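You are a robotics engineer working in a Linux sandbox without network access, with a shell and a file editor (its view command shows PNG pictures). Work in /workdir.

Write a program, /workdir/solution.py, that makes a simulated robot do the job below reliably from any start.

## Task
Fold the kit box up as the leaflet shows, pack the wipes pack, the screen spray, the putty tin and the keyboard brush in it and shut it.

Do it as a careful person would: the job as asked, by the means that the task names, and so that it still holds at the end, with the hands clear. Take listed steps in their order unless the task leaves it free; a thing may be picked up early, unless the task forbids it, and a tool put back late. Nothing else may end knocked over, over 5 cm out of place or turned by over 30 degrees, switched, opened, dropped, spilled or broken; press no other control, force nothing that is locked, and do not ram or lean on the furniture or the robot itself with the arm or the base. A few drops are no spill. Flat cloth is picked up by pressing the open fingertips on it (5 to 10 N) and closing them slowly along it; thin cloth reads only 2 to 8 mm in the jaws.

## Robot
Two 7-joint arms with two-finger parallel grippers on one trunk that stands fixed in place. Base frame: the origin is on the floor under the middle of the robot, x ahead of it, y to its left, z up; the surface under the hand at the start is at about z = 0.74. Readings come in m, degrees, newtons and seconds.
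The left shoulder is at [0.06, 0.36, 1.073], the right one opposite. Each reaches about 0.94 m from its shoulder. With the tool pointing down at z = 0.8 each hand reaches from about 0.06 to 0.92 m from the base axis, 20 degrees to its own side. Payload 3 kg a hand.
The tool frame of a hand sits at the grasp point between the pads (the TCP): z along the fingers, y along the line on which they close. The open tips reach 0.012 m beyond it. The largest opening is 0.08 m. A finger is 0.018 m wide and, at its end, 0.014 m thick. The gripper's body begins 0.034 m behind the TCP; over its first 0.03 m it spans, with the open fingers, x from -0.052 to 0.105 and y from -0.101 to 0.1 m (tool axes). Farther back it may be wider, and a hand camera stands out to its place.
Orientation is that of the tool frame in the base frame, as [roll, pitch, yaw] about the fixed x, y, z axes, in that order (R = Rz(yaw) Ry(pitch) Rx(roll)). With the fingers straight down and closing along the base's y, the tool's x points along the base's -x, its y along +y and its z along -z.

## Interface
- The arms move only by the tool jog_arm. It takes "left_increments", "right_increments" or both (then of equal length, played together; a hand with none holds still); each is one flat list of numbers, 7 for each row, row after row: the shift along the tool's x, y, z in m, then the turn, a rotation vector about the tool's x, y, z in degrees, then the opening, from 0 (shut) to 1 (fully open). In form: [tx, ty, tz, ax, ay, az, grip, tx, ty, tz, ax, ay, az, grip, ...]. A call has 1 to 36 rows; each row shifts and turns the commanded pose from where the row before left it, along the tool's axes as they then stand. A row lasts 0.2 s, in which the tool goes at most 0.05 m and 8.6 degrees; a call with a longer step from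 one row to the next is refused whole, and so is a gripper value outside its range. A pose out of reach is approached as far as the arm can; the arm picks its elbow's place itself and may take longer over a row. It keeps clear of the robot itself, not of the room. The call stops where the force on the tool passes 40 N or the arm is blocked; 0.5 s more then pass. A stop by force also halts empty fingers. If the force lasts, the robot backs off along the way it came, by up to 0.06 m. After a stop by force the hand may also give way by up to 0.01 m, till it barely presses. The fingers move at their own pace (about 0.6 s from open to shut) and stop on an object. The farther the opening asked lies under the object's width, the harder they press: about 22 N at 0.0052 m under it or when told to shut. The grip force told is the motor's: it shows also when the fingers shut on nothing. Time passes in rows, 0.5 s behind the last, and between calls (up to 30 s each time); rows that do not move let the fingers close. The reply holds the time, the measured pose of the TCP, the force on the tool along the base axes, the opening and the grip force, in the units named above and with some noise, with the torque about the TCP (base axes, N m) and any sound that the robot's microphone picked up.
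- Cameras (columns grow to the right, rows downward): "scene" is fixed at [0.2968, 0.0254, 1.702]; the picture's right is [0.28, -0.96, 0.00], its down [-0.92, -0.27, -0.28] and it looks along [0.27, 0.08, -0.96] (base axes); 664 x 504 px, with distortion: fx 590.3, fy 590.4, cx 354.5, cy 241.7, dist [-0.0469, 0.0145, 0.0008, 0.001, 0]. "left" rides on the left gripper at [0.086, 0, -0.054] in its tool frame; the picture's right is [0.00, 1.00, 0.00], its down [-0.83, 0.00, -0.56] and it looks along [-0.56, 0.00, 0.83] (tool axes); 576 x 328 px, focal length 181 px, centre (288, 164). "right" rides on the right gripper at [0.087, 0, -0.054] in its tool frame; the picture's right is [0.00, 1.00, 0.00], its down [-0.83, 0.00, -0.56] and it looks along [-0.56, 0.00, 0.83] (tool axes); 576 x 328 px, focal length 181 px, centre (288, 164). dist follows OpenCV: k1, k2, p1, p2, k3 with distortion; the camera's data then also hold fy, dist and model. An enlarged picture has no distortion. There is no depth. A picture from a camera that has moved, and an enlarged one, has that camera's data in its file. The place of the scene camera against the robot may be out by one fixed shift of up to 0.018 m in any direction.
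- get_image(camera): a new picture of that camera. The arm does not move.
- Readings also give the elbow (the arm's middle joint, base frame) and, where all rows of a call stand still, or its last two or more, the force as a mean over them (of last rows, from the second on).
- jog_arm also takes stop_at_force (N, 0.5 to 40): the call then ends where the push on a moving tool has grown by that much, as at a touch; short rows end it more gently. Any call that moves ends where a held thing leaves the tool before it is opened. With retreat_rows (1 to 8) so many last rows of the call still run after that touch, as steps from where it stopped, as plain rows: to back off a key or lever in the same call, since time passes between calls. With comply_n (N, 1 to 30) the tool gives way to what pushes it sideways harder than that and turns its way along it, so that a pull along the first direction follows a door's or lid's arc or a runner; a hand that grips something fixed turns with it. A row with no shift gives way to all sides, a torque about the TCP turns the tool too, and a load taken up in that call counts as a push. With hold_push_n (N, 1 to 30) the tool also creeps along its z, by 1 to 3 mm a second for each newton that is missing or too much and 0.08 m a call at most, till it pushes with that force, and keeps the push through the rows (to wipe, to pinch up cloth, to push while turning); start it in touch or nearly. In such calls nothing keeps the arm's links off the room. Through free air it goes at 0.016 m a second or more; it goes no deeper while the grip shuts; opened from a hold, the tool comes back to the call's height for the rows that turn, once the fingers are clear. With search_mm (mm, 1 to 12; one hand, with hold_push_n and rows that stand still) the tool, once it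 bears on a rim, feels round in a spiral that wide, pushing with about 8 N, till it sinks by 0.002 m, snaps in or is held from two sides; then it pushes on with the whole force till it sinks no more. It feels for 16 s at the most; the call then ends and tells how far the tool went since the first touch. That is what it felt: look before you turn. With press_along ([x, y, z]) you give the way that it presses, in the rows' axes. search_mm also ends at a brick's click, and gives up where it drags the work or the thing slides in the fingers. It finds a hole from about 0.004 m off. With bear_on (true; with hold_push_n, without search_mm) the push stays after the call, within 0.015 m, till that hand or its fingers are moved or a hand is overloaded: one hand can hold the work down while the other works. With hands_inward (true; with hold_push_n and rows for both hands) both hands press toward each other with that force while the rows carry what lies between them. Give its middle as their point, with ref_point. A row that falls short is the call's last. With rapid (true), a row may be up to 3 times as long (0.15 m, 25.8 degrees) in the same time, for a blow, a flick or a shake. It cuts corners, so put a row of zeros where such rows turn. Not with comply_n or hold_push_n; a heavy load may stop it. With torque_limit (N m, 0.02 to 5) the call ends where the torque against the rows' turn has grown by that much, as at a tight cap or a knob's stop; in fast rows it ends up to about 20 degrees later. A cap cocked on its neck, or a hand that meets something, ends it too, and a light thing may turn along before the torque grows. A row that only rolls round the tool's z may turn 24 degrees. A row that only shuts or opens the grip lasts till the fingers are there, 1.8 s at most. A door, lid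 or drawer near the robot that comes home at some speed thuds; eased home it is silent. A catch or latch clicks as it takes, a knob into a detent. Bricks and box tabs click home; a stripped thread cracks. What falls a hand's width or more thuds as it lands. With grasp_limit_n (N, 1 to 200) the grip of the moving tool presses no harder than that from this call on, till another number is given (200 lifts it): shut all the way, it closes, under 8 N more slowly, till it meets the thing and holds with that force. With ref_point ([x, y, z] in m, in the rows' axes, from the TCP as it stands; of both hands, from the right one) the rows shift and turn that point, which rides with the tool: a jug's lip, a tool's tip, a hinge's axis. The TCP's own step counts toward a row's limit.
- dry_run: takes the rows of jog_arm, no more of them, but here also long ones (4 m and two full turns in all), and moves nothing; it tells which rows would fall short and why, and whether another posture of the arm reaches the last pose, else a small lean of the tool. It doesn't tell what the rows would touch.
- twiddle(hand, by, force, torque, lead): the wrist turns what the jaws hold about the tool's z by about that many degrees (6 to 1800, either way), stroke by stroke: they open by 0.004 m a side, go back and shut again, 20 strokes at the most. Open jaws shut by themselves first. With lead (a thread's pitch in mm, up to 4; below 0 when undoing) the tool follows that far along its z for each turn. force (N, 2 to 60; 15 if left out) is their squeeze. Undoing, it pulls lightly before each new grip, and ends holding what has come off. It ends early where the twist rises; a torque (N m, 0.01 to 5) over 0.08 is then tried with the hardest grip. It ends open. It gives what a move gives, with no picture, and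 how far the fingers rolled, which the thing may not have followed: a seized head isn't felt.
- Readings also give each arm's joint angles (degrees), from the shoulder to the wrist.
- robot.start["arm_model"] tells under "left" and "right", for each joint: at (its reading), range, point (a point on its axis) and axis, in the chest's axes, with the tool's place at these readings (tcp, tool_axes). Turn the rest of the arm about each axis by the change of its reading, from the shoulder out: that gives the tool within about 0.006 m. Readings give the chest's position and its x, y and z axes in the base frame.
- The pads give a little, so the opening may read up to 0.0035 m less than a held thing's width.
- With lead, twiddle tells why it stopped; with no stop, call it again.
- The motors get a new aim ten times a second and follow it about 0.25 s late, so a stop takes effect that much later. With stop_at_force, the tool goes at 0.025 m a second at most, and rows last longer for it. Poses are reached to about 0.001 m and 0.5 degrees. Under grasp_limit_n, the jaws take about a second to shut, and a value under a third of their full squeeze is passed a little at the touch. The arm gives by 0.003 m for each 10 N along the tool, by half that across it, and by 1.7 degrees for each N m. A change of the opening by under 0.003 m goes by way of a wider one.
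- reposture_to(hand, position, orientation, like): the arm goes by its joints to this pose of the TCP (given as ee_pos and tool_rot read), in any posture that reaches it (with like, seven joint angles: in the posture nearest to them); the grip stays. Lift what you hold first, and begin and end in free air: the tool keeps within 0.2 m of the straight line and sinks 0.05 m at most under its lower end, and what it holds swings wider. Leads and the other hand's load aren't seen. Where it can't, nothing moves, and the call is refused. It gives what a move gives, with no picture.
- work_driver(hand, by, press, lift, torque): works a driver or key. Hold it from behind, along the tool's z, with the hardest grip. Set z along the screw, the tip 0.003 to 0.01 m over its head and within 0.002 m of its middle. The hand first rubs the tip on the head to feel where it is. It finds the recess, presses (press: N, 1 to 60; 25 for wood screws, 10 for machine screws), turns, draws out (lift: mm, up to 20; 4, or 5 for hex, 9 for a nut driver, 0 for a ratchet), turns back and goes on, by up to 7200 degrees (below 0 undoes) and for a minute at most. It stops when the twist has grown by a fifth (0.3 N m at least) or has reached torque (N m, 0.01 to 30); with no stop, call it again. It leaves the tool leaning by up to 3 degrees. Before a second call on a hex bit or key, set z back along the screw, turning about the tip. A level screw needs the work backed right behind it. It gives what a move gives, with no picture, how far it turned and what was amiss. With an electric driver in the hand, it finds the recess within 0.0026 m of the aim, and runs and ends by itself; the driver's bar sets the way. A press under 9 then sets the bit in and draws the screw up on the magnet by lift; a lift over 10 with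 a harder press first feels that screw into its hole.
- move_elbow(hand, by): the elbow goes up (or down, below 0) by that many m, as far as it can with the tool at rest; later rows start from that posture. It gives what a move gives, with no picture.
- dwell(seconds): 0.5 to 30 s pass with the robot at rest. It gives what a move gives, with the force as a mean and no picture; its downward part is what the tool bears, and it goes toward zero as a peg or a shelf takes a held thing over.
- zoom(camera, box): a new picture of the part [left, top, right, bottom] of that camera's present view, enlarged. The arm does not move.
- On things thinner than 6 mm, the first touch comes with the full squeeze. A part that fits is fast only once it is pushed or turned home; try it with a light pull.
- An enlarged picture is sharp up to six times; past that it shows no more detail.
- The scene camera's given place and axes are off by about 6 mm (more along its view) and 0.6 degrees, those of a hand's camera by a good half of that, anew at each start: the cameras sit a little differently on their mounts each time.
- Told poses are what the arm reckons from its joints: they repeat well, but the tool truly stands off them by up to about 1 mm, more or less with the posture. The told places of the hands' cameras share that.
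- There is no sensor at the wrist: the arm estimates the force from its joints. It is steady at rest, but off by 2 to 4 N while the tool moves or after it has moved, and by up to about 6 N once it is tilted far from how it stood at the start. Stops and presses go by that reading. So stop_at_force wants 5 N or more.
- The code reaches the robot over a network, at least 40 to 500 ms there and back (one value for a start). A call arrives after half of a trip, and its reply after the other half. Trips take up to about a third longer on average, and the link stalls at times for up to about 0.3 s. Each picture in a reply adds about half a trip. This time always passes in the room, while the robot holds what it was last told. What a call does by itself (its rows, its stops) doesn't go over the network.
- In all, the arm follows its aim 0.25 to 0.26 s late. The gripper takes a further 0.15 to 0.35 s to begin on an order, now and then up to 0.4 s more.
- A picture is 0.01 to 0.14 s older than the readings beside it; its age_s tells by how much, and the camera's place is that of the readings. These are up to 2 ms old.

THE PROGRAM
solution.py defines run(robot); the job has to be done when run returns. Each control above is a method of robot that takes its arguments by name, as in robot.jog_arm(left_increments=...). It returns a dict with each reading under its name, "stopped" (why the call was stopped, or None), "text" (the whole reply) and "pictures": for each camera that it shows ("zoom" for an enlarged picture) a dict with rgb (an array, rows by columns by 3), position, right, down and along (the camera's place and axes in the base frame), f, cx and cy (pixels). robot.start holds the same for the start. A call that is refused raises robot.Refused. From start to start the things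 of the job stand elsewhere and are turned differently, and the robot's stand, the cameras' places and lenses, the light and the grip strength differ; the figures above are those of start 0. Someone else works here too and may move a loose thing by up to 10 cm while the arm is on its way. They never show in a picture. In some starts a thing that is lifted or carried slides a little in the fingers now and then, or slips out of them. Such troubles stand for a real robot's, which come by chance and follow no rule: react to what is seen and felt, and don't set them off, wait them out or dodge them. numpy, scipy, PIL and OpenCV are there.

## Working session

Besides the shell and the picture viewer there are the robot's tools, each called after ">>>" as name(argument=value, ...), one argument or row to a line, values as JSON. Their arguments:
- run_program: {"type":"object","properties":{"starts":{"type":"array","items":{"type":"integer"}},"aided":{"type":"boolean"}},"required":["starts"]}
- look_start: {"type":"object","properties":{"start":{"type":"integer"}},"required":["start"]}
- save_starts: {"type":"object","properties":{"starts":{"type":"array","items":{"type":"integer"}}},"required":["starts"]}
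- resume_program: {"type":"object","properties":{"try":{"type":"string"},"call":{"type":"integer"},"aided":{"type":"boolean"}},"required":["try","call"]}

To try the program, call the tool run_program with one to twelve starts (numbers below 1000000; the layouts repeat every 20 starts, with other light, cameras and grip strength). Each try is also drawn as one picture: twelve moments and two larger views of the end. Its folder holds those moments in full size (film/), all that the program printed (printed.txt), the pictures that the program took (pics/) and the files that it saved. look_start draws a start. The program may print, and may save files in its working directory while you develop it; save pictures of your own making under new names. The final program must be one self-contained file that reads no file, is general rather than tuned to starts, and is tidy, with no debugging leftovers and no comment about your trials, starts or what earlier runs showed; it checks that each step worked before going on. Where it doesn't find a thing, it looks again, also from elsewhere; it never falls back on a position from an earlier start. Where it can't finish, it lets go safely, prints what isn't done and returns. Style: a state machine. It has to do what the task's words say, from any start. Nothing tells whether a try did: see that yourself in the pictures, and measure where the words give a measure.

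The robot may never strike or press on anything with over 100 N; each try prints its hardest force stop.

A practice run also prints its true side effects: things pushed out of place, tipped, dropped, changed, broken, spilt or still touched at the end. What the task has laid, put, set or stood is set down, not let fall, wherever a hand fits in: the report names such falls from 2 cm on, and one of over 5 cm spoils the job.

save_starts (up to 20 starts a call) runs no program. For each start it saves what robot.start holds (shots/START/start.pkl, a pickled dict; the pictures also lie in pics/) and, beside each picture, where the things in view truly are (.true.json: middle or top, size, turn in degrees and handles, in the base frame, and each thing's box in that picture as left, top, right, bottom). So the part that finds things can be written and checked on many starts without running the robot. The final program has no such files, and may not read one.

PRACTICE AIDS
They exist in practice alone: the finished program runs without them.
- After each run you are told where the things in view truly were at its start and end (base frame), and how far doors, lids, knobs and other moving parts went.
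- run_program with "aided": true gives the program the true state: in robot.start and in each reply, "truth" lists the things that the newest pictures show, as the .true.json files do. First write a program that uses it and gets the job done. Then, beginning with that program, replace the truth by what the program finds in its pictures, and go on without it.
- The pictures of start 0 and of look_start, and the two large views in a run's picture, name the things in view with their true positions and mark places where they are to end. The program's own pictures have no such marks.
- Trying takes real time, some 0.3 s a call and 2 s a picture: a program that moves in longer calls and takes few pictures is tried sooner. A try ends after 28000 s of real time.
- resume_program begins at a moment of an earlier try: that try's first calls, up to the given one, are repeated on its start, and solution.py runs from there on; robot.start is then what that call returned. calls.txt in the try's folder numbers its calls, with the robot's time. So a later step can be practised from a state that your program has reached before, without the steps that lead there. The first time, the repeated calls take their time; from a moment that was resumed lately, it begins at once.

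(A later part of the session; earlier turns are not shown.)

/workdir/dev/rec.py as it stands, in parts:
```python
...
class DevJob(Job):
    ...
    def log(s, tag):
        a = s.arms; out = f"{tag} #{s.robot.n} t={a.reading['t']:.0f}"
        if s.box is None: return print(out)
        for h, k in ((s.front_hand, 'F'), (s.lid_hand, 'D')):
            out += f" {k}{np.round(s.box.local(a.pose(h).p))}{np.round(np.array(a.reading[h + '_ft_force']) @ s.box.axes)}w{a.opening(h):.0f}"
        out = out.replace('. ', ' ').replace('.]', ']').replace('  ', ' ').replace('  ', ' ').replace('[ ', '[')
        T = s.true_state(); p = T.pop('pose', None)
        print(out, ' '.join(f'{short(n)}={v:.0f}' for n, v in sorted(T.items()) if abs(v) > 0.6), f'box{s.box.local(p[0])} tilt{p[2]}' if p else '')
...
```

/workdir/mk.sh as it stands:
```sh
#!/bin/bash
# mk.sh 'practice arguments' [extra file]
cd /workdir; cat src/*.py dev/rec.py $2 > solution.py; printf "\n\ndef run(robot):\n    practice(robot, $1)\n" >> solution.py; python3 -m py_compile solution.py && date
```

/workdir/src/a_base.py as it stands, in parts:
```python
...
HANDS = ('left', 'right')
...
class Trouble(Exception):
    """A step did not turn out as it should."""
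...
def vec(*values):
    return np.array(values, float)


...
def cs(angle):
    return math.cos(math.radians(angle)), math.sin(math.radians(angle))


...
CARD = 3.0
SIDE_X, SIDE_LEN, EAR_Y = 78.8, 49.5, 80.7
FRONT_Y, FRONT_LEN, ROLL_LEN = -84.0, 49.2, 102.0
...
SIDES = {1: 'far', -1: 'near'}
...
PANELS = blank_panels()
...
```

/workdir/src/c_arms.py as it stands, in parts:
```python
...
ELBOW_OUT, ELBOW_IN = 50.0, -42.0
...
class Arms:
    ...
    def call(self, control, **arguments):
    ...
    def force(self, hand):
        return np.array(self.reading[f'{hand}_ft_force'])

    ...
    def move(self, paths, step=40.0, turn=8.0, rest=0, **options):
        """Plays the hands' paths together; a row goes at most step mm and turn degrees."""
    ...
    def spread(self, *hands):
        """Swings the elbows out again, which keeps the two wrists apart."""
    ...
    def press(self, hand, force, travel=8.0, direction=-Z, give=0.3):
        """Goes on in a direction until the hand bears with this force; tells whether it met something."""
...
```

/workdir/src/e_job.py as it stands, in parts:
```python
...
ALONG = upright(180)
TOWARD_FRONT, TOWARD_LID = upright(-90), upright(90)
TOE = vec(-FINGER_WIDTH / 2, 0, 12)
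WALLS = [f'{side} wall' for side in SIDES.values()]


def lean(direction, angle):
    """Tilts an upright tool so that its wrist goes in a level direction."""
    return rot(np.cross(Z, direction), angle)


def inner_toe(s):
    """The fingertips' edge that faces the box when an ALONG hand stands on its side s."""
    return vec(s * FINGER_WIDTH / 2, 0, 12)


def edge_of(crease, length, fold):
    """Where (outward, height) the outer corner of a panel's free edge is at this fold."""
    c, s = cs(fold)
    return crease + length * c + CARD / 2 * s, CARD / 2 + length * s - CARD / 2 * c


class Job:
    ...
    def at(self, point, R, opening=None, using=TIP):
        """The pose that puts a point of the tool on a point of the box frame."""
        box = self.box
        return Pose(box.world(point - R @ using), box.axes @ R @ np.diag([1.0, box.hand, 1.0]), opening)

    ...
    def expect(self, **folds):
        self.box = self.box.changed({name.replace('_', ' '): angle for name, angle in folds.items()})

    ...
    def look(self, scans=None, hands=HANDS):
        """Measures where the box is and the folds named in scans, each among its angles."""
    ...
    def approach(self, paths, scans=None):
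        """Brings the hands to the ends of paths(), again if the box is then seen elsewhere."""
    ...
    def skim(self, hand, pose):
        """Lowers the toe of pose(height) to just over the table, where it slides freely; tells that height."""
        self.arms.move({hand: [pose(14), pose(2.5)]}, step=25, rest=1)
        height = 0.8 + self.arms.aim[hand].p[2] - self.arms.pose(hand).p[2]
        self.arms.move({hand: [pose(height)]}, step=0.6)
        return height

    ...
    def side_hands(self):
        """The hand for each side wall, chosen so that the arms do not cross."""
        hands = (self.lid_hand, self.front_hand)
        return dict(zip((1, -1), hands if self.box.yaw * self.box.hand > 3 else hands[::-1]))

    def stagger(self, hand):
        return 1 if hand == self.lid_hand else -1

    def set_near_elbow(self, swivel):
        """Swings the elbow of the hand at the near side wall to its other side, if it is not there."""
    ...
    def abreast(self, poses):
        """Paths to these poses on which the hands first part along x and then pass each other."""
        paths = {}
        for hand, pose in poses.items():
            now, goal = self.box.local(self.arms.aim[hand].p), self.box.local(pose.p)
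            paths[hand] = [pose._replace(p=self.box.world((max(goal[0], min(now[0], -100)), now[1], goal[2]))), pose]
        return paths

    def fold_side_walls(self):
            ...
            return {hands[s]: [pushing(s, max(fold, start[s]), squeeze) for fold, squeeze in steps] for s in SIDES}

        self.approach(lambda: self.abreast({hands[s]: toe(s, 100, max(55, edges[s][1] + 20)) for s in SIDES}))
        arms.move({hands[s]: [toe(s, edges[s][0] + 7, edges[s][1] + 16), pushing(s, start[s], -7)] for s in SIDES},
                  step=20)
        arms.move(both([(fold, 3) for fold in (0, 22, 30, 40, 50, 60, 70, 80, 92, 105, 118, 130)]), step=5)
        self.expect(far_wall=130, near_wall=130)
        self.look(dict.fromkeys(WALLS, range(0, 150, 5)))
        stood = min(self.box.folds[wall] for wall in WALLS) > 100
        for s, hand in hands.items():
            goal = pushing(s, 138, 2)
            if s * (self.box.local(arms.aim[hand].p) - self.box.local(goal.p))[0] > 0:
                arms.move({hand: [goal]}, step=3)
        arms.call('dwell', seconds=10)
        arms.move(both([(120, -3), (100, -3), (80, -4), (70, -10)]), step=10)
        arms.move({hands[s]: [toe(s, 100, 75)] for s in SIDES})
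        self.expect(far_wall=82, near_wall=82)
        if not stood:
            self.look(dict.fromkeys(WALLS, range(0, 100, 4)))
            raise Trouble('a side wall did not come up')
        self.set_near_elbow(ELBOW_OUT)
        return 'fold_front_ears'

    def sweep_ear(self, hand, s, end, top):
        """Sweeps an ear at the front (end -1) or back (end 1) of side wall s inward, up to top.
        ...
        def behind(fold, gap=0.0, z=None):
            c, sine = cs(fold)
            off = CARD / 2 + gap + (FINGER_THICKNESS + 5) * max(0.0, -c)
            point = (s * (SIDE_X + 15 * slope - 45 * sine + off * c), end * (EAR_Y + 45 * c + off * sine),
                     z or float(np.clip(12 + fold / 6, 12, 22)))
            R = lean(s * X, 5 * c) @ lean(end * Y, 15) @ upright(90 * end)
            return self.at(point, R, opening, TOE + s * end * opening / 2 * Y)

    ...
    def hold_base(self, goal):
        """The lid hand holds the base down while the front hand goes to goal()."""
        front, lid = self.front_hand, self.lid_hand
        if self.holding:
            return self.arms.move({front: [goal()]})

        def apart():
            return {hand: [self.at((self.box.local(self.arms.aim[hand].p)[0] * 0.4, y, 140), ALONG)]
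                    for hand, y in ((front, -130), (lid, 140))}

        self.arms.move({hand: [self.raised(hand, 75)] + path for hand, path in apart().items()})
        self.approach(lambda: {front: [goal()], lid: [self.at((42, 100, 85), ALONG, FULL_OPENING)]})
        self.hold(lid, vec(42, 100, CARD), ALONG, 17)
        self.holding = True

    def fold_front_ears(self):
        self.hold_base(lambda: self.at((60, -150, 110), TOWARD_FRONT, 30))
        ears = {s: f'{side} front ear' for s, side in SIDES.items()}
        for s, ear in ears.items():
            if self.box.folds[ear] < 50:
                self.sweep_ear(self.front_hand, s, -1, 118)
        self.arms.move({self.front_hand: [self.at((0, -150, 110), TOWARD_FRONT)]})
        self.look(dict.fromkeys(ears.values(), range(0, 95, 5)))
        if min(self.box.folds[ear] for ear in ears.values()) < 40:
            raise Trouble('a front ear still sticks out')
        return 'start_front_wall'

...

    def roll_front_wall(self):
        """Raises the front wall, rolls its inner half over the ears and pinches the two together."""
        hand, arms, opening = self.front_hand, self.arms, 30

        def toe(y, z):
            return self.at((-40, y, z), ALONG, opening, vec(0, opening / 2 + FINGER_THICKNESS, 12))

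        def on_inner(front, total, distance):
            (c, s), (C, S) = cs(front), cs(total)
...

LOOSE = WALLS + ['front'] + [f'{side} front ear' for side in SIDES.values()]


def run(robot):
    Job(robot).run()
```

```bash
cd /workdir && cat dev/lib0.py; cat dev/e14.py; cat dev/e19.py
```

```text
import json, math
import numpy as np
from scipy.spatial.transform import Rotation as Rot
np.set_printoptions(precision=1, suppress=True, linewidth=200)
HANDS = ('left', 'right')

def unit(v):
    v = np.asarray(v, float); return v / np.linalg.norm(v)
def rot(axis, deg):
    return Rot.from_rotvec(unit(axis) * math.radians(deg)).as_matrix()
def frame(z, x=None, y=None):
    z = unit(z)
    if x is not None:
        x = unit(np.asarray(x, float) - z * np.dot(x, z)); y = np.cross(z, x)
    else:
        y = unit(np.asarray(y, float) - z * np.dot(y, z)); x = np.cross(y, z)
    return np.column_stack([x, y, z])

class Bot:
    def __init__(s, robot):
        s.r = robot; s.last = robot.start; s.truth = {}
        s.take(robot.start)
        s.cmd = {h: s.pose(h) for h in HANDS}
        s.grip = {h: min(1.0, s.last[h + '_width'] / 0.08) for h in HANDS}
        for h in HANDS:
            if s.grip[h] < 0.06: s.grip[h] = 0.0
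    def take(s, r):
        if 'left_ee_pos' in r: s.last = r
        s.now = {}
        for t in r.get('truth') or []:
            s.truth[t['name']] = t; s.now[t['name']] = t
        return r
    def pose(s, h):
        return np.array(s.last[h + '_ee_pos'], float), Rot.from_euler('xyz', s.last[h + '_tool_rot'], degrees=True).as_matrix()
    def force(s, h): return np.array(s.last[h + '_ft_force'])
    def sync(s, h): s.cmd[h] = s.pose(h)
    def go(s, left=None, right=None, step=0.04, turn=8.0, settle=0, **kw):
        """left/right: list of (p, R[, grip]) way points, played together."""
        way = {h: w for h, w in (('left', left), ('right', right)) if w is not None}
        way = {h: ([w] if isinstance(w, tuple) else list(w)) for h, w in way.items()}
        n = max(len(w) for w in way.values())
        poses = {h: [] for h in way}
        cur = {h: (*s.cmd[h], s.grip[h]) for h in way}
        for i in range(n):
            nxt = {}; k = 1
            for h, w in way.items():
                t = w[min(i, len(w) - 1)]
                p = cur[h][0] if t[0] is None else np.asarray(t[0], float)
                R = cur[h][1] if t[1] is None else t[1]
                g = t[2] if len(t) > 2 else cur[h][2]
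                rv = Rot.from_matrix(cur[h][1].T @ R).as_rotvec()
                nxt[h] = (p, R, g, rv)
                k = max(k, math.ceil(np.linalg.norm(p - cur[h][0]) / step - 1e-6), math.ceil(math.degrees(np.linalg.norm(rv)) / turn - 1e-6))
            for h in way:
                p, R, g, rv = nxt[h]
                for j in range(1, k + 1):
                    poses[h].append((cur[h][0] + (p - cur[h][0]) * j / k, cur[h][1] @ Rot.from_rotvec(rv * j / k).as_matrix(), g))
                cur[h] = (p, R, g)
        for h in way: poses[h] += [poses[h][-1]] * settle
        N = len(next(iter(poses.values())))
        for a in range(0, N, 36):
            args = {}
            for h in way:
                p0, R0 = s.cmd[h]; rows = []
                for p, R, g in poses[h][a:a + 36]:
                    rows += [*(R0.T @ (p - p0)), *np.degrees(Rot.from_matrix(R0.T @ R).as_rotvec()), g]
                    p0, R0 = p, R
                args[h + '_increments'] = [float(v) for v in rows]
                s.cmd[h] = (p0, R0); s.grip[h] = g
            r = s.take(s.r.jog_arm(**args, **kw))
            extra = [l for l in r['text'].split('\n') if not l.startswith(('t:', 'left_', 'right_', 'chest', 'left joints', 'right joints'))]
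            extra = [l[:160] for l in extra if 'changed by as much as was asked' not in l and not l.startswith('stops so far')]
            if extra: print('   !', extra)
            if 'out of reach' in r['text']:
                joints(s); s.log('SHORT'); raise SystemExit
            if r['stopped'] or 'hold_push_n' in kw or 'comply_n' in kw:
                for h in way: s.sync(h)
            if r['stopped']: break
        return r
    def zoom_at(s, P, half, cam='scene'):
        c = s.scene
        d = np.asarray(P) - c['position']; z = d @ c['along']
        u = c['cx'] + c['f'] * (d @ c['right']) / z; v = c['cy'] + c['f'] * (d @ c['down']) / z
        w = half * c['f'] / z; hh = w * 504 / 664
        u = min(max(u, w), 664 - w); v = min(max(v, hh), 504 - hh)
        return s.take(s.r.zoom(camera=cam, box=[int(u - w), int(v - hh), int(u + w), int(v + hh)]))
    def box(s):
        t = s.truth['kit box']; c = np.array(t['centre'])
        yaw = t['yaw']
        for n in ('kit box lid', 'kit box back wall'):
            pass
        s.Rb = rot([0, 0, 1], yaw); s.ob = np.array([c[0], c[1], 0.74])
    def P(s, x, y, z): return s.ob + s.Rb @ np.array([x, y, z]) / 1000
    def B(s, p): return s.Rb.T @ (np.asarray(p) - s.ob) * 1000
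    def F(s, z, x=None, y=None): return s.Rb @ frame(z, x, y)
    def log(s, tag=''):
        out = f"{tag} t={s.last['t']:.0f}"
        for h in HANDS:
            out += f" | {h[0].upper()} {s.B(s.pose(h)[0])} F{s.Rb.T @ s.force(h)} w{s.last[h + '_width'] * 1000:.0f}"
        short = lambda n: ''.join(w[0] for w in n.split()[2:]) if n not in ('kit box lid flap',) else 'flap'
        out += ' | ' + ' '.join(f"{short(n)}={t['now']:.0f}" for n, t in sorted(s.now.items()) if 'now' in t and abs(t['now']) > 0.4)
        if 'kit box' in s.now:
            t = s.now['kit box']; out += f" box{s.B(t['centre'])} yaw{t['yaw']:.0f} tilt{t['tilt']}"
        print(out)
def cs(a): return math.cos(math.radians(a)), math.sin(math.radians(a))
DOWN = frame([0, 0, -1], x=[-1, 0, 0])
def Rx(a): return rot([1, 0, 0], a)
def Ry(a): return rot([0, 1, 0], a)
def Rz(a): return rot([0, 0, 1], a)
def at(b, pt, R, tp=(0, 0, 12), w=None):
    p = b.P(*(np.asarray(pt, float) - R @ np.asarray(tp, float)))
    return (p, b.Rb @ R) if w is None else (p, b.Rb @ R, w / 80)
def press(b, h, F, d=(0, 0, -1), n=4):
    """plain position push along d until the force has grown by F"""
    d = np.asarray(d, float); f0 = -b.force(h) @ d
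    for i in range(n + 4):
        f = -b.force(h) @ d - f0
        if abs(f - F) < max(1.5, 0.12 * F): break
        s = min(0.006, (F - f) * 0.0003 + (0.002 if f < 2 else 0))
        b.go(**{h: (b.cmd[h][0] + d * s, None)}, step=0.002, settle=2)
    return f
def shift(b, h, v): return (b.cmd[h][0] + b.Rb @ np.asarray(v, float) / 1000, None)
def joints(b): print('   J', b.last['left_joint angles'], b.last['right_joint angles'])
def resumed(robot, start=1):
    import pickle
    b = Bot(robot); b.scene = pickle.load(open(f'/workdir/shots/{start}/start.pkl', 'rb'))['pictures']['scene']; b.box(); return b

TOE = (-8.6, 0, 12)
def LEN(sg): return frame([0, 0, -1], x=[sg, 0, 0])
def TRV(sg): return frame([0, 0, -1], x=[0, sg, 0])

from scipy.optimize import least_squares
import pickle
MODEL = pickle.load(open('/workdir/shots/0/start.pkl', 'rb'))['arm_model']
def chain_fk(h, q):
    m = MODEL[h]; R = np.eye(3); p = np.array([0, 0, 1.073]); pts = []
    for ax, pt, a0, a in zip(m['axis'], np.array(m['point']), m['at'], q):
        pts.append(R @ pt + p); r = rot(ax, a - a0); p = p + R @ (pt - r @ pt); R = R @ r
    S, E, W = pts[0], pts[3], pts[4]
    u = unit(W - S); up = unit(np.array([0, 0, 1]) - u * u[2])
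    sw = math.degrees(math.atan2((E - S) @ np.cross(up, u), (E - S) @ up)) * (1 if h == 'left' else -1)
    return R @ np.array(m['tcp']) + p, R @ np.array(m['tool_axes']).T, sw
def posture(b, h, pose, sw=42):
    p, R = pose[:2]; lo, hi = np.array(MODEL[h]['range']).T
    yaw = math.degrees(math.atan2(-R[1, 0], -R[0, 0])) * (1 if h == 'left' else -1)
    if yaw > 80: yaw -= 360
    def res(q):
        pp, RR, s = chain_fk(h, q)
        return np.r_[(pp - p) * 1000, np.degrees(Rot.from_matrix(R.T @ RR).as_rotvec()) * 2, s - sw]
    q = least_squares(res, [20 - sw * 0.8, 45, sw * 1.1, 120, -sw, 40, np.clip(55 + yaw, -200, 110)], bounds=(lo + 3, hi - 3), max_nfev=60).x
    r = b.take(b.r.reposture_to(hand=h, position=[float(v) for v in p], orientation=[float(v) for v in Rot.from_matrix(R).as_euler('xyz', degrees=True)], like=[float(v) for v in q]))
    b.sync(h); print('   posture', h, q, r[h + '_joint angles'], r['t'], r['stopped'])
def swivels(b): print('   swivel', [round(chain_fk(h, b.last[h + '_joint angles'])[2]) for h in HANDS], b.last['left_joint angles'], b.last['right_joint angles'])

def edge(hx, L, th, lam, pre, zmin=5.5):
    """toe (outward, height) for a panel at angle th"""
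    c, s = cs(th)
    if th < 90 - lam:
        ex, ez = hx + L * c + 1.5 * s, 1.5 + L * s - 1.5 * c
        z = max(zmin, ez - 8); x = ex - (ez - z) * math.tan(math.radians(lam))
        return x - pre, z
    r = L - 8
    return hx + r * c + (1.5 - pre) * s, 1.5 + r * s - (1.5 - pre) * c

def pt(C, B, s, off=1.5):
    return (84 + 49 * cs(C)[0] + s * cs(C + B)[0] + off * cs(C + B)[1], 1.5 + 49 * cs(C)[1] + s * cs(C + B)[1] - off * cs(C + B)[0])
def clog(b, tag):
    if 'kit box lid' in b.now:
        t = b.now['kit box lid']; c = b.B(t['centre']); B = t['now']
        print('  C=%.0f' % (math.degrees(math.atan2(c[2] - 1.5, c[1] - 84) - math.atan2(79 * cs(B)[1], 49 + 79 * cs(B)[0]))), end=' ')
    b.log(tag)
def run(robot):
    b = resumed(robot)
    def st(yA, z, w, R=DOWN): return at(b, (-40, yA + w / 2, z), R, w=w)
    b.go(right=[st(-87, 6, 29), st(-87, 11, 29)], step=0.003, settle=2); b.log('up')
    b.go(right=[st(-86, 11, 22), st(-86, 11, 20)[:2] + (0,)], step=0.003, settle=3); b.log('shut'); print(b.last['right_grasp_force'])
    b.take(robot.dwell(seconds=6)); b.log('6s')
    for i in range(3):
        w = b.last['right_width'] * 1000
        b.go(right=[(None, None, (w + 3.5) / 80)] * 2 + [(None, None, 0)], settle=2); b.log('again')
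    robot.get_image(camera='left')
    b.take(robot.zoom(camera='left', box=[208, 150, 368, 241]))

def about(pose, b, pivot, Rb, frac=1.0, axis=None, a=0):
    """pose (world) turned about an axis through pivot (box frame)"""
    p, R = pose; c = b.P(*pivot); ax = b.Rb @ np.asarray(axis, float)
    return (c + rot(ax, a) @ (p - c), rot(ax, a * frac) @ R)
def run(robot):
    b = resumed(robot)
    b.zoom_at(b.P(0, 150, 0), 0.17); b.box()
    TL = Rx(-15) @ TRV(1)
    b.go(right=[at(b, (0, -81, 80), TRV(-1), w=80), at(b, (0, -81, 55), TRV(-1))], left=[at(b, (-120, 200, 150), TRV(1), w=0), at(b, (-120, 140, 100), TL)], settle=1)
    press(b, 'right', 20); b.box(); b.log('held')
    for sg in (-1, 1):
        def ear(ph, extra=0, z=25):
            c, s = cs(ph); off = 17 * abs(c) + 8.6 * abs(s) + 1.5 + extra
            return at(b, (sg * (78.8 - 36 * s + off * c), 80.7 + 36 * c + off * s, z), TL)
        b.go(left=[ear(-10, 12, 90), ear(-10, 12)])
        b.go(left=[ear(p) for p in (0, 20, 40, 60, 80, 100, 120, 135, 145)], step=0.015, settle=1); b.log('e145')
        b.take(robot.dwell(seconds=2))
        b.go(left=[ear(p) for p in (120, 100, 80, 60)] + [ear(55, 10, 90)], step=0.02); b.log('rel')
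    b.go(right=[at(b, (0, -81, 90), TRV(-1)), at(b, (0, -81, 90), DOWN, w=30), at(b, (0, -81, 26), DOWN), (None, None, 0)], settle=3); b.log('pinch')
    home = b.cmd['right']
    for sg in (-1, 1):
        b.go(left=[at(b, (sg * 60, 220, 70), TRV(1), w=60), at(b, (sg * 95, 220, 50), LEN(sg)), at(b, (sg * 95, 220, 5), LEN(sg))], settle=1)
        press(b, 'left', 28); b.log('pin')
        f = lambda a: about(home, b, (sg * 74.5, 0, 1.5), None, 0.75, (0, sg, 0), a)
        b.go(right=[f(a) for a in (10, 20, 30, 40, 50)], step=0.02, settle=1); b.log('roll'); joints(b)
        b.go(right=[f(a) for a in (40, 30, 22)], step=0.02, settle=1); b.log('back')
        b.go(left=[shift(b, 'left', (0, 0, 10)), shift(b, 'left', (sg * 5, 0, 60))], step=0.01)
        b.go(right=[f(a) for a in (10, 0)], step=0.02, settle=1); b.log('down')
    b.go(left=[at(b, (0, 312, 70), TRV(1), w=70), at(b, (0, 312, 5), TRV(1))], settle=1)
    press(b, 'left', 28); b.log('pin')
    def f(a):
        p, R = home; c = b.P(0, 291, 1.5); B = b.P(0, 108, 1.5); ax = b.Rb @ np.array([-1., 0, 0])
        B2 = c + rot(ax, a) @ (B - c); t = max(a * 0.6, a - 14)
        return (B2 + rot(ax, t) @ (p - B), rot(ax, t) @ R)
    b.go(right=[f(a) for a in (10, 20, 30, 40, 48)], step=0.03, settle=1); b.log('pitch'); joints(b)
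    b.go(right=[f(a) for a in (40, 30, 20)], step=0.03, settle=1); b.log('back')
    b.go(left=[shift(b, 'left', (0, 0, 10)), shift(b, 'left', (0, 5, 60))], step=0.01)
    b.go(right=[f(a) for a in (10, 0)], step=0.02, settle=1); b.log('down')
    b.go(right=[(None, None, 0.4)] * 3 + [shift(b, 'right', (0, 0, 70))], settle=1); b.log('free')
```

```bash
cd /workdir && cat > dev/x3.py <<'E'

class X3(DevJob):
    def start_front_wall(self):
        hand, arms = self.front_hand, self.arms

        def toe(angle, squeeze, z=0.0):
            c, s = cs(angle)
            radius = ROLL_LEN + 1 - squeeze
            return self.at((0, FRONT_Y - radius * c, z + radius * s), lean(-Y, 18) @ TOWARD_FRONT, 0, TOE)

        self.hold_base(lambda: toe(0, -8, 60))
        arms.spread(hand)
        floor = self.skim(hand, lambda z: toe(0, -8, z))
        for angles in ((4, 8), (4, 8, 14, 20, 30, 40, 50)):
            arms.move({hand: [toe(0, -8, floor + 2), toe(0, -4, floor)]}, step=6, rest=1); self.log('at')
            arms.press(hand, 9, 12, self.box.axes @ Y, give=0.45); self.log('sq')
            squeeze = (arms.aim[hand].p - toe(0, 0, floor).p) @ self.box.axes @ Y
            arms.move({hand: [toe(a, squeeze + min(a, 16) / 4, floor) for a in angles]}, step=12); self.log('top')
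            arms.move({hand: [toe(angles[-1] * 0.45, squeeze + 3, floor), toe(angles[-1] * 0.4, -10, floor)]}, step=12); self.log('back')
        self.arms.move({hand: [self.at((0, -190, 110), TOWARD_FRONT)]})
        self.expect(front=18)
        self.look({'front': range(0, 45, 3)})
        if self.box.folds['front'] < 7:
            raise Trouble('the front wall still lies flat')
        return 'roll_front_wall'
E
./mk.sh "resume='066_start1', state='start_front_wall', stop='roll_front_wall', cls=X3" dev/x3.py
```

```text
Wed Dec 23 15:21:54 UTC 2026
```

>>> resume_program(
  try="066_start1",
  call=75,
  aided=true,
)

```text
start 1: the program ran to its end; ended at 142 s after 2 calls; force stops 1, the hardest at 40 N; side effects: kit box is still touched; kit box lid is still touched; picture: runs/067_start1/film.png
truly, at the start (base frame, m): kit box middle [0.563, 0.041, 0.741], turned -6.0 degrees; wipes pack middle [0.794, 0.116, 0.75], turned 81.0 degrees; kit box inside top [0.563, 0.043, 0.743], turned -6.0 degrees; screen spray middle [0.781, 0.29, 0.75], turned 24.0 degrees; putty tin middle [0.743, -0.104, 0.75], turned -140.0 degrees; keyboard brush middle [0.803, -0.006, 0.749], turned -148.0 degrees; kit box inner wall middle [0.546, -0.122, 0.741], turned to 0.0 degrees (shut 90.0, open 0.0); kit box wall top middle [0.549, -0.095, 0.741], turned to -0.0 degrees (shut 90.0, open 0.0); kit box front wall middle [0.552, -0.067, 0.741], turned to -0.0 degrees (shut 90.0, open 0.0); kit box left front ear middle [0.449, -0.057, 0.741], turned to -0.0 degrees (shut 90.0, open 0.0); kit box lid middle [0.586, 0.252, 0.741], turned to 0.0 degrees (shut 90.0, open 0.0); kit box lid flap middle [0.596, 0.351, 0.741], turned to 0.0 degrees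 (shut 90.0, open 0.0); kit box right front ear middle [0.655, -0.079, 0.741], turned to -0.0 degrees (shut 90.0, open 0.0); kit box right lid wing middle [0.679, 0.246, 0.741], turned to 0.0 degrees (shut 90.0, open 0.0); kit box left lid wing middle [0.493, 0.265, 0.741], turned to 0.0 degrees (shut 90.0, open 0.0); kit box back wall middle [0.575, 0.149, 0.741], turned to -0.0 degrees (shut 90.0, open 0.0)
truly, at the end (base frame, m): kit box middle [0.575, 0.041, 0.741], turned -8.0 degrees; wipes pack middle [0.794, 0.116, 0.75], turned 81.0 degrees; kit box inside top [0.575, 0.043, 0.743], turned -8.0 degrees; screen spray middle [0.781, 0.29, 0.75], turned 24.0 degrees; putty tin middle [0.743, -0.104, 0.75], turned -140.0 degrees; keyboard brush middle [0.803, -0.006, 0.749], turned -148.0 degrees; kit box right back ear middle [0.672, 0.137, 0.766], turned to -0.9 degrees (shut 90.0, open 0.0); kit box back wall middle [0.589, 0.149, 0.741], turned to 0.0 degrees (shut 90.0, open 0.0); kit box inner wall middle [0.552, -0.122, 0.742], turned to -0.0 degrees (shut 90.0, open 0.0); kit box wall top middle [0.556, -0.094, 0.742], turned to -0.0 degrees (shut 90.0, open 0.0); kit box front wall middle [0.56, -0.067, 0.742], turned to 0.1 degrees (shut 90.0, open 0.0); kit box right side middle [0.657, 0.03, 0.766], turned to 79.8 degrees (shut 90.0, open 0.0); kit box lid middle [0.603, 0.251, 0.742], turned to -0.0 degrees (shut 90.0, open 0.0); kit box left front ear middle [0.502, -0.045, 0.771], turned to 59.6 degrees (shut 90.0, open 0.0); kit box right lid wing middle [0.696, 0.242, 0.742], turned to 1.3 degrees (shut 90.0, open 0.0); kit box right front ear middle [0.62, -0.063, 0.77], turned to 57.0 degrees (shut 90.0, open 0.0)
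truly, parts that move: kit box inner wall turns from 90 (shut) to 0 (open) degrees: 0 at the start, 0 to 0 on the way, -0 at the end; kit box wall top turns from 90 (shut) to 0 (open) degrees: -0 at the start, -0 to -0 on the way, -0 at the end; kit box front wall turns from 90 (shut) to 0 (open) degrees: -0 at the start, -0 to 3.9 on the way, 0.1 at the end; kit box left front ear turns from 90 (shut) to 0 (open) degrees: -0 at the start, -2.5 to 114.8 on the way, 59.6 at the end; kit box lid turns from 90 (shut) to 0 (open) degrees: 0 at the start, 0 to 0 on the way, -0 at the end; kit box lid flap turns from 90 (shut) to 0 (open) degrees: 0 at the start, 0 to 0 on the way, 0 at the end; kit box right front ear turns from 90 (shut) to 0 (open) degrees: -0 at the start, -9.2 to 109.7 on the way, 57 at the end; kit box right lid wing turns from 90 (shut) to 0 (open) degrees: 0 at the start, 0 to 1.3 on the way, 1.3 at the end
   ! 77 ['stopped in row 4 (right hand): the force on the tool passed its limit at 40 N (the readings are from after the stop); the commanded pose is now the measured one']
TROUBLE start_front_wall a move ended early: stopped in row 4 (right hand): the force on the tool passed its limit at 40 N (the readings are from after the stop); the commanded pose is now the measured one
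 at #77 t=142 F[-1 -207 20][-0 0 0]w0 D[42 100 15][1 -0 1]w80 fbe=-1 ffe=57 fw=80 fw=1 nfe=60 box[ 1.8 -0.7  1. ] tilt0
== start_front_wall #77 t=142 gap 166('bar', 'block') fmax 19 sw[51, 63]
```

```bash
cd /workdir && sed -i 's/lean(-Y, 18) @ TOWARD_FRONT/lean(-Y, min(2.5 * angle, 16)) @ TOWARD_FRONT/' dev/x3.py && ./mk.sh "resume='066_start1', state='start_front_wall', stop='roll_front_wall', cls=X3" dev/x3.py
```

```text
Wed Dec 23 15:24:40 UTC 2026
```

>>> resume_program(
  try="066_start1",
  call=75,
  aided=true,
)

```text
start 1: the program ran to its end; ended at 165 s after 17 calls; force stops 0; side effects: kit box is still touched; kit box lid is still touched; picture: runs/068_start1/film.png
truly, at the start (base frame, m): kit box middle [0.563, 0.041, 0.741], turned -6.0 degrees; wipes pack middle [0.794, 0.116, 0.75], turned 81.0 degrees; kit box inside top [0.563, 0.043, 0.743], turned -6.0 degrees; screen spray middle [0.781, 0.29, 0.75], turned 24.0 degrees; putty tin middle [0.743, -0.104, 0.75], turned -140.0 degrees; keyboard brush middle [0.803, -0.006, 0.749], turned -148.0 degrees; kit box inner wall middle [0.546, -0.122, 0.741], turned to 0.0 degrees (shut 90.0, open 0.0); kit box wall top middle [0.549, -0.095, 0.741], turned to -0.0 degrees (shut 90.0, open 0.0); kit box front wall middle [0.552, -0.067, 0.741], turned to -0.0 degrees (shut 90.0, open 0.0); kit box left front ear middle [0.449, -0.057, 0.741], turned to -0.0 degrees (shut 90.0, open 0.0); kit box lid middle [0.586, 0.252, 0.741], turned to 0.0 degrees (shut 90.0, open 0.0); kit box lid flap middle [0.596, 0.351, 0.741], turned to 0.0 degrees (shut 90.0, open 0.0); kit box right front ear middle [0.655, -0.079, 0.741], turned to -0.0 degrees (shut 90.0, open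 0.0); kit box right lid wing middle [0.679, 0.246, 0.741], turned to 0.0 degrees (shut 90.0, open 0.0); kit box left lid wing middle [0.493, 0.265, 0.741], turned to 0.0 degrees (shut 90.0, open 0.0); kit box back wall middle [0.575, 0.149, 0.741], turned to -0.0 degrees (shut 90.0, open 0.0)
truly, at the end (base frame, m): kit box middle [0.576, 0.043, 0.741], turned -8.0 degrees; wipes pack middle [0.794, 0.116, 0.75], turned 81.0 degrees; kit box inside top [0.576, 0.044, 0.743], turned -8.0 degrees; screen spray middle [0.781, 0.29, 0.75], turned 24.0 degrees; putty tin middle [0.743, -0.104, 0.75], turned -140.0 degrees; keyboard brush middle [0.803, -0.006, 0.749], turned -148.0 degrees; kit box back wall middle [0.591, 0.15, 0.741], turned to 0.0 degrees (shut 90.0, open 0.0); kit box right back ear middle [0.677, 0.138, 0.765], turned to -0.9 degrees (shut 90.0, open 0.0); kit box inner wall middle [0.554, -0.117, 0.764], turned to 1.2 degrees (shut 90.0, open 0.0); kit box right side middle [0.662, 0.031, 0.765], turned to 71.6 degrees (shut 90.0, open 0.0); kit box lid middle [0.605, 0.253, 0.741], turned to 0.0 degrees (shut 90.0, open 0.0); kit box wall top middle [0.558, -0.091, 0.754], turned to 7.5 degrees (shut 90.0, open 0.0); kit box right lid wing middle [0.698, 0.243, 0.742], turned to 1.2 degrees (shut 90.0, open 0.0); kit box left back ear middle [0.505, 0.162, 0.765], turned to -1.1 degrees (shut 90.0, open 0.0); kit box front wall middle [0.562, -0.064, 0.747], turned to 13.0 degrees (shut 90.0, open 0.0); kit box left front ear middle [0.501, -0.043, 0.773], turned to 59.6 degrees (shut 90.0, open 0.0)
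truly, parts that move: kit box inner wall turns from 90 (shut) to 0 (open) degrees: 0 at the start, 0 to 12.4 on the way, 1.2 at the end; kit box wall top turns from 90 (shut) to 0 (open) degrees: -0 at the start, -0 to 21.1 on the way, 7.5 at the end; kit box front wall turns from 90 (shut) to 0 (open) degrees: -0 at the start, -0 to 34.3 on the way, 13 at the end; kit box left front ear turns from 90 (shut) to 0 (open) degrees: -0 at the start, -0 to 62.6 on the way, 59.6 at the end; kit box lid turns from 90 (shut) to 0 (open) degrees: 0 at the start, 0 to 0 on the way, 0 at the end; kit box lid flap turns from 90 (shut) to 0 (open) degrees: 0 at the start, 0 to 0 on the way, 0 at the end; kit box right front ear turns from 90 (shut) to 0 (open) degrees: -0 at the start, -0 to 61.7 on the way, 57 at the end; kit box right lid wing turns from 90 (shut) to 0 (open) degrees: 0 at the start, 0 to 1.3 on the way, 1.2 at the end
at #79 t=145 F[-1 -200 12][0 1 1]w0 D[42 101 15][-3 0 18]w80 fbe=-1 ffe=57 fw=80 fw=1 nfe=60 box[ 1.8 -0.7  1. ] tilt0
sq #81 t=148 F[-0 -196 12][-0 -8 2]w0 D[43 101 15][-2 1 17]w80 fbe=-1 ffe=57 fw=80 fw=1 nfe=60 box[1.6 0.3 1. ] tilt0
top #82 t=149 F[0 -196 23][-2 -10 1]w0 D[43 102 15][-2 4 19]w80 fbe=-1 ffe=57 fw=80 fw=1 fr=3 in=4 nfe=60 ri=4 box[1.5 1.2 1. ] tilt0
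back #83 t=151 F[-1 -207 18][-0 -0 -0]w0 D[43 102 15][-1 3 19]w80 fbe=-1 fw=80 fw=1 fr=1 in=1 nbe=-1 nfe=60 ri=1 box[2.5 1.4 1. ] tilt0
at #84 t=153 F[-1 -201 13][-1 -0 0]w0 D[43 102 15][0 3 17]w80 fbe=-1 ffe=57 fw=80 fw=1 fr=1 in=1 nfe=60 ri=1 box[2.6 0.4 1. ] tilt0
sq #87 t=157 F[-0 -195 12][-2 -10 2]w0 D[43 102 15][1 3 17]w80 fbe=-1 ffe=57 fw=80 fw=1 in=1 nfe=60 ri=1 box[2.6 0.4 1. ] tilt0
top #88 t=160 F[-0 -156 82][1 -2 1]w0 D[43 103 15][-1 5 19]w80 fbe=-1 ffe=62 fw=72 fw=1 fr=34 in=12 nfe=63 ri=21 box[2.5 1.4 1. ] tilt0
back #89 t=162 F[-1 -202 49][-0 0 1]w0 D[43 103 15][-0 5 17]w80 fbe=-1 ffe=57 fw=72 fw=1 fr=13 in=1 nfe=60 ri=8 box[2.5 1.4 1. ] tilt0
  look #92 sh0.94/130 err[-0.9  0.9] -0.2 fr=18/13 ri=0/8 fw=73/72 ffe=45 nw=73 nfe=60/60
== start_front_wall #92 t=164 gap 129('bar', 'block') fmax 20 sw[51, 56]
```

```bash
cd /workdir && cat >> dev/x3.py <<'E'

    def fold_side_walls(self):
        arms, hands = self.arms, self.side_hands()
        start = {s: min(self.box.folds[f'{side} wall'], 70) for s, side in SIDES.items()}
        edges = {s: edge_of(SIDE_X, SIDE_LEN, start[s]) for s in SIDES}

        def toe(s, x, z, tilt=0.0):
            return self.at((s * x, 22 * self.stagger(hands[s]), z), lean(s * X, tilt) @ ALONG, 70, inner_toe(s))

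        def pushing(s, fold, squeeze):
            if fold > 130:
                x, z = edge_of(SIDE_X, 41, fold + 1.4 * squeeze)
                return toe(s, x, z, 22 if s > 0 else 17)
            if fold > 80:
                c, sine = cs(fold)
                tilt = (fold - 80) * (0.6 if s > 0 else 0.35)
                return toe(s, SIDE_X + (1.5 + 30.5 * c) / sine - squeeze, 32, tilt)
            x, z = edge_of(SIDE_X, SIDE_LEN, fold)
            return toe(s, x - squeeze, float(np.clip(z - min(13, edges[s][1] - 3), 3, 32)))

        def both(steps):
            return {hands[s]: [pushing(s, max(fold, start[s]), squeeze) for fold, squeeze in steps] for s in SIDES}

        self.approach(lambda: self.abreast({hands[s]: toe(s, 100, max(55, edges[s][1] + 20)) for s in SIDES}))
        arms.move({hands[s]: [toe(s, edges[s][0] + 7, edges[s][1] + 16), pushing(s, start[s], -7)] for s in SIDES},
                  step=20)
        arms.move(both([(fold, 3) for fold in (0, 22, 30, 40, 50, 60, 70, 80, 92)]), step=5)
        for s in SIDES:
            arms.move({hands[s]: [pushing(s, f, 3) for f in (105, 118, 130)]}, step=5); self.log('130')
            for f in (138, 144, 150, 156):
                arms.move({hands[s]: [pushing(s, f, 3)]}, step=3, rest=1); self.log(str(f))
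                if np.linalg.norm(arms.force(hands[s])) > 26: break
            arms.call('dwell', seconds=10); self.log('dwelt')
            arms.move({hands[s]: [pushing(s, f, 0) for f in (138, 130, 118, 105, 92)]}, step=8); self.log('back')
        arms.move(both([(80, -4), (70, -10)]), step=10)
        arms.move({hands[s]: [toe(s, 100, 75)] for s in SIDES}); self.log('free')
        self.expect(far_wall=88, near_wall=88)
        return 'fold_front_ears'
E
./mk.sh "resume='066_start1', state='fold_side_walls', stop='fold_front_ears', cls=X3" dev/x3.py
```

```text
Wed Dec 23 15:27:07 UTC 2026
```

>>> resume_program(
  try="066_start1",
  call=47,
  aided=true,
)

```text
start 1: the program ran to its end; ended at 134 s after 21 calls; force stops 0; side effects: none; picture: runs/069_start1/film.png
truly, at the start (base frame, m): kit box middle [0.563, 0.041, 0.741], turned -6.0 degrees; wipes pack middle [0.794, 0.116, 0.75], turned 81.0 degrees; kit box inside top [0.563, 0.043, 0.743], turned -6.0 degrees; screen spray middle [0.781, 0.29, 0.75], turned 24.0 degrees; putty tin middle [0.743, -0.104, 0.75], turned -140.0 degrees; keyboard brush middle [0.803, -0.006, 0.749], turned -148.0 degrees; kit box inner wall middle [0.546, -0.122, 0.741], turned to 0.0 degrees (shut 90.0, open 0.0); kit box wall top middle [0.549, -0.095, 0.741], turned to -0.0 degrees (shut 90.0, open 0.0); kit box front wall middle [0.552, -0.067, 0.741], turned to -0.0 degrees (shut 90.0, open 0.0); kit box left front ear middle [0.449, -0.057, 0.741], turned to -0.0 degrees (shut 90.0, open 0.0); kit box lid middle [0.586, 0.252, 0.741], turned to 0.0 degrees (shut 90.0, open 0.0); kit box lid flap middle [0.596, 0.351, 0.741], turned to 0.0 degrees (shut 90.0, open 0.0); kit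 box right front ear middle [0.655, -0.079, 0.741], turned to -0.0 degrees (shut 90.0, open 0.0); kit box right lid wing middle [0.679, 0.246, 0.741], turned to 0.0 degrees (shut 90.0, open 0.0); kit box left lid wing middle [0.493, 0.265, 0.741], turned to 0.0 degrees (shut 90.0, open 0.0); kit box back wall middle [0.575, 0.149, 0.741], turned to -0.0 degrees (shut 90.0, open 0.0)
truly, at the end (base frame, m): kit box middle [0.64, 0.031, 0.748], turned -7.0 degrees; wipes pack middle [0.794, 0.116, 0.75], turned 81.0 degrees; kit box inside top [0.64, 0.033, 0.749], turned -7.0 degrees; screen spray middle [0.798, 0.294, 0.75], turned 17.0 degrees; putty tin middle [0.747, -0.104, 0.75], turned -137.0 degrees; keyboard brush middle [0.803, -0.006, 0.749], turned -148.0 degrees; kit box right side middle [0.715, 0.022, 0.779], turned to 92.7 degrees (shut 90.0, open 0.0); kit box right front ear middle [0.715, -0.086, 0.78], turned to -25.7 degrees (shut 90.0, open 0.0); kit box left side middle [0.539, 0.043, 0.752], turned to 29.5 degrees (shut 90.0, open 0.0); kit box front wall middle [0.627, -0.077, 0.748], turned to 0.1 degrees (shut 90.0, open 0.0); kit box wall top middle [0.624, -0.105, 0.748], turned to -0.0 degrees (shut 90.0, open 0.0); kit box left back ear middle [0.552, 0.15, 0.752], turned to 1.0 degrees (shut 90.0, open 0.0); kit box right back ear middle [0.741, 0.124, 0.78], turned to -31.5 degrees (shut 90.0, open 0.0); kit box back wall middle [0.652, 0.139, 0.748], turned to 1.2 degrees (shut 90.0, open 0.0); kit box inner wall middle [0.621, -0.132, 0.748], turned to -0.0 degrees (shut 90.0, open 0.0); kit box left front ear middle [0.527, -0.066, 0.752], turned to 0.1 degrees (shut 90.0, open 0.0)
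truly, parts that move: kit box inner wall turns from 90 (shut) to 0 (open) degrees: 0 at the start, 0 to 0 on the way, -0 at the end; kit box wall top turns from 90 (shut) to 0 (open) degrees: -0 at the start, -0 to -0 on the way, -0 at the end; kit box front wall turns from 90 (shut) to 0 (open) degrees: -0 at the start, -0 to 3.9 on the way, 0.1 at the end; kit box left front ear turns from 90 (shut) to 0 (open) degrees: -0 at the start, -0 to 0.1 on the way, 0.1 at the end; kit box lid turns from 90 (shut) to 0 (open) degrees: 0 at the start, 0 to 0 on the way, 0 at the end; kit box lid flap turns from 90 (shut) to 0 (open) degrees: 0 at the start, 0 to 0 on the way, 0 at the end; kit box right front ear turns from 90 (shut) to 0 (open) degrees: -0 at the start, -54.5 to 0.5 on the way, -25.7 at the end; kit box right lid wing turns from 90 (shut) to 0 (open) degrees: 0 at the start, 0 to 0 on the way, 0 at the end
  look #50 sh0.90/269 err[-0.3 -2.2] 0.3 fw=17/19 nw=13/13
130 #53 t=90 F[70 -24 43][5 -2 9]w70 D[-88 22 43][-7 -1 4]w70 fbe=-8 ffe=-8 fw=142 nbe=1 nw=64 box[22.6  0.8  1. ] tilt0
138 #54 t=92 F[66 -23 42][7 -2 9]w70 D[-88 22 43][-6 -0 2]w70 fbe=-19 ffe=-18 fw=145 nbe=1 nw=65 box[21.5  1.7  1. ] tilt0
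144 #55 t=93 F[62 -22 40][7 -2 13]w70 D[-87 22 43][-6 -1 2]w70 fbe=-26 ffe=-26 fw=148 nbe=1 nw=66 box[20.5  1.5  1. ] tilt0
150 #56 t=95 F[61 -22 38][8 -2 16]w70 D[-87 22 43][-6 -1 2]w70 fbe=-33 ffe=-32 fw=150 nbe=1 nw=66 box[20.5  1.5  1. ] tilt0
156 #57 t=96 F[59 -22 35][8 -2 18]w70 D[-88 22 43][-6 -1 2]w70 fbe=-45 ffe=-45 fw=154 nbe=1 nw=66 box[20.5  1.5  1. ] tilt0
dwelt #58 t=107 F[59 -22 34][6 -2 18]w70 D[-87 22 43][-6 -1 2]w70 fbe=-57 ffe=-54 fw=156 nbe=1 nw=67 box[20.5  1.5  1. ] tilt0
back #59 t=110 F[90 -23 43][-1 -1 3]w70 D[-86 22 42][2 -2 0]w70 fbe=-32 ffe=-30 fw=145 nbe=1 nw=38 box[50.8  1.1  1. ] tilt0
130 #60 t=112 F[89 -23 42][-1 0 0]w70 D[-64 23 40][-2 -1 -0]w70 fbe=-32 ffe=-30 fw=94 nbe=1 nw=34 box[65.9  0.8  1. ] tilt0
138 #61 t=113 F[89 -23 42][0 -0 -0]w70 D[-59 22 36][-3 -1 0]w70 fbe=-32 ffe=-25 fw=93 nbe=1 nw=29 box[73.   0.7  1. ] tilt0
144 #62 t=115 F[89 -23 42][-0 -0 -0]w70 D[-57 23 33][-3 0 2]w70 fbe=-32 ffe=-23 fw=93 nbe=1 nw=25 box[77.   1.1  3. ] tilt1
150 #63 t=116 F[89 -23 42][-1 -0 -1]w70 D[-55 22 28][-2 -1 2]w70 fbe=-32 ffe=-22 fw=93 nbe=1 nw=22 box[80.1  0.5  5. ] tilt2
156 #64 t=118 F[89 -23 42][-0 -1 -1]w70 D[-53 22 25][-3 -1 2]w70 ba=2 fbe=-32 ffe=-23 fw=93 nbe=1 nw=21 box[83.1  0.8  9. ] tilt6
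dwelt #65 t=128 F[89 -23 42][0 -0 -0]w70 D[-53 22 25][-2 -1 2]w70 ba=2 fbe=-32 ffe=-23 fw=93 nbe=1 nw=21 box[83.1  0.8  9. ] tilt6
back #66 t=131 F[89 -23 42][0 -0 0]w70 D[-89 22 42][2 0 0]w70 ba=1 fbe=-32 ffe=-26 fw=93 nbe=1 nw=30 box[81.2 -0.4  8. ] tilt5
free #68 t=134 F[109 -23 86][0 0 -1]w70 D[-109 22 86][1 -1 -2]w70 ba=1 fbe=-32 ffe=-26 fw=93 nbe=1 nw=30 box[81.2 -0.4  8. ] tilt5
== fold_side_walls #68 t=134 gap 26('block', 'cam') fmax 20 sw[47, 52]
```

```bash
cd /workdir && python3 - <<'E'
p='src/e_job.py'; s=open(p).read()
a=s.index("        def pushing(s, fold, squeeze):"); b=s.index("        def both(steps)")
s=s[:a]+'''        def pushing(s, fold, squeeze):
            if fold > 80:
                c, sine = cs(fold)
                z = min(32.0, 1.5 + 44 * sine - 1.5 * c)
                tilt = min(fold - 80, 55) * (0.55 if s > 0 else 0.38)
                x = SIDE_X + (1.5 + (z - 1.5) * c) / sine
                return toe(s, x - squeeze * sine, z + squeeze * c, tilt)
            x, z = edge_of(SIDE_X, SIDE_LEN, fold)
            return toe(s, x - squeeze, float(np.clip(z - min(13, edges[s][1] - 3), 3, 32)))

'''+s[b:]
a=s.index("        stood = min(self.box.folds[wall]"); b=s.index("        self.set_near_elbow(ELBOW_OUT)")
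s=s[:a]+'''        arms.move(both([(138, 3), (144, 4), (150, 5)]), step=3)
        arms.call('dwell', seconds=10)
        stood = min(arms.force(hand)[2] - idle[hand] for hand in HANDS) > 6
        arms.move(both([(138, 0), (120, -3), (100, -3), (80, -4), (70, -10)]), step=10)
        arms.move({hands[s]: [toe(s, 100, 75)] for s in SIDES})
        self.expect(far_wall=88, near_wall=88, **dict.fromkeys(EARS, -14))
        if not stood:
            self.look(dict.fromkeys(WALLS, range(0, 100, 4)))
            raise Trouble('a side wall did not come up')
'''+s[b:]
s=s.replace("""        arms.move(both([(fold, 3) for fold in (0, 22""","""        idle = {hand: arms.force(hand)[2] for hand in HANDS}
        arms.move(both([(fold, 3) for fold in (0, 22""")
s=s.replace("""WALLS = [f'{side} wall' for side in SIDES.values()]
""","""WALLS = [f'{side} wall' for side in SIDES.values()]
EARS = [name for name in PANELS if name.endswith('ear')]
LOOSE = WALLS + EARS + ['front']
""")
s=s.replace("""LOOSE = WALLS + ['front'] + [f'{side} front ear' for side in SIDES.values()]


""","")
s=s.replace("(42, 100, 85)","(42, 116, 85)").replace("vec(42, 100, CARD)","vec(42, 116, CARD)")
s=s.replace("""            if self.box.folds[ear] < 50:
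                self.sweep_ear(self.front_hand, s, -1, 118)""","""            if self.box.folds[ear] < 62:
                self.sweep_ear(self.front_hand, s, -1, 148)""")
s=s.replace("dict.fromkeys(ears.values(), range(0, 95, 5))","dict.fromkeys(ears.values(), range(-20, 100, 5))")
s=s.replace("lean(end * Y, 15) @ upright","lean(end * Y, 15 + 5 * max(0.0, -c)) @ upright")
a=s.index("    def start_front_wall"); b=s.index("    def roll_front_wall")
s=s[:a]+'''    def start_front_wall(self):
        """Picks the front flaps up by their edge, a little at first, until their creases are broken."""
        hand, arms = self.front_hand, self.arms

        def toe(angle, squeeze, z=0.0):
            c, s = cs(angle)
            radius = ROLL_LEN + 1 - squeeze
            return self.at((0, FRONT_Y - radius * c, z + radius * s), lean(-Y, min(2.5 * angle, 16)) @ TOWARD_FRONT, 0, TOE)

        self.hold_base(lambda: toe(0, -8, 60))
        arms.spread(hand)
        floor = self.skim(hand, lambda z: toe(0, -8, z))
        for angles in ((4, 8), (4, 8, 14, 20, 30, 40, 50)):
            arms.move({hand: [toe(0, -8, floor + 2), toe(0, -4, floor)]}, step=6, rest=1)
            arms.press(hand, 9, 12, self.box.axes @ Y, give=0.45)
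            squeeze = (arms.aim[hand].p - toe(0, 0, floor).p) @ self.box.axes @ Y
            arms.move({hand: [toe(a, squeeze + min(a, 16) / 4, floor) for a in angles]}, step=12)
            arms.move({hand: [toe(angles[-1] * 0.45, squeeze + 3, floor), toe(angles[-1] * 0.4, -10, floor)]}, step=12)
        arms.move({hand: [self.at((0, -190, 110), TOWARD_FRONT)]})
        self.expect(front=16)
        self.look({'front': range(0, 45, 3)})
        if self.box.folds['front'] < 7:
            raise Trouble('the front wall still lies flat')
        return 'roll_front_wall'

'''+s[b:]
open(p,'w').write(s)
E
cat > dev/x4.py <<'E'

class X4(DevJob):
    def roll_front_wall(self):
        self.robot.verbose = True
        super().roll_front_wall()
        hand, arms = self.front_hand, self.arms
        def astride(y, z, width):
            return self.at((-40, y + width / 2, z), ALONG, width)
        for a in ((-87, 46, 30), (-84, 38, 30), (-84, 25, 28), (-84, 14, 24)):
            arms.move({hand: [astride(*a)]}, step=3, rest=1)
        return 'done'
E
./mk.sh "resume='066_start1', state='fold_side_walls', cls=X4" dev/x4.py
```

```text
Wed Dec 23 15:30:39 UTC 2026
```

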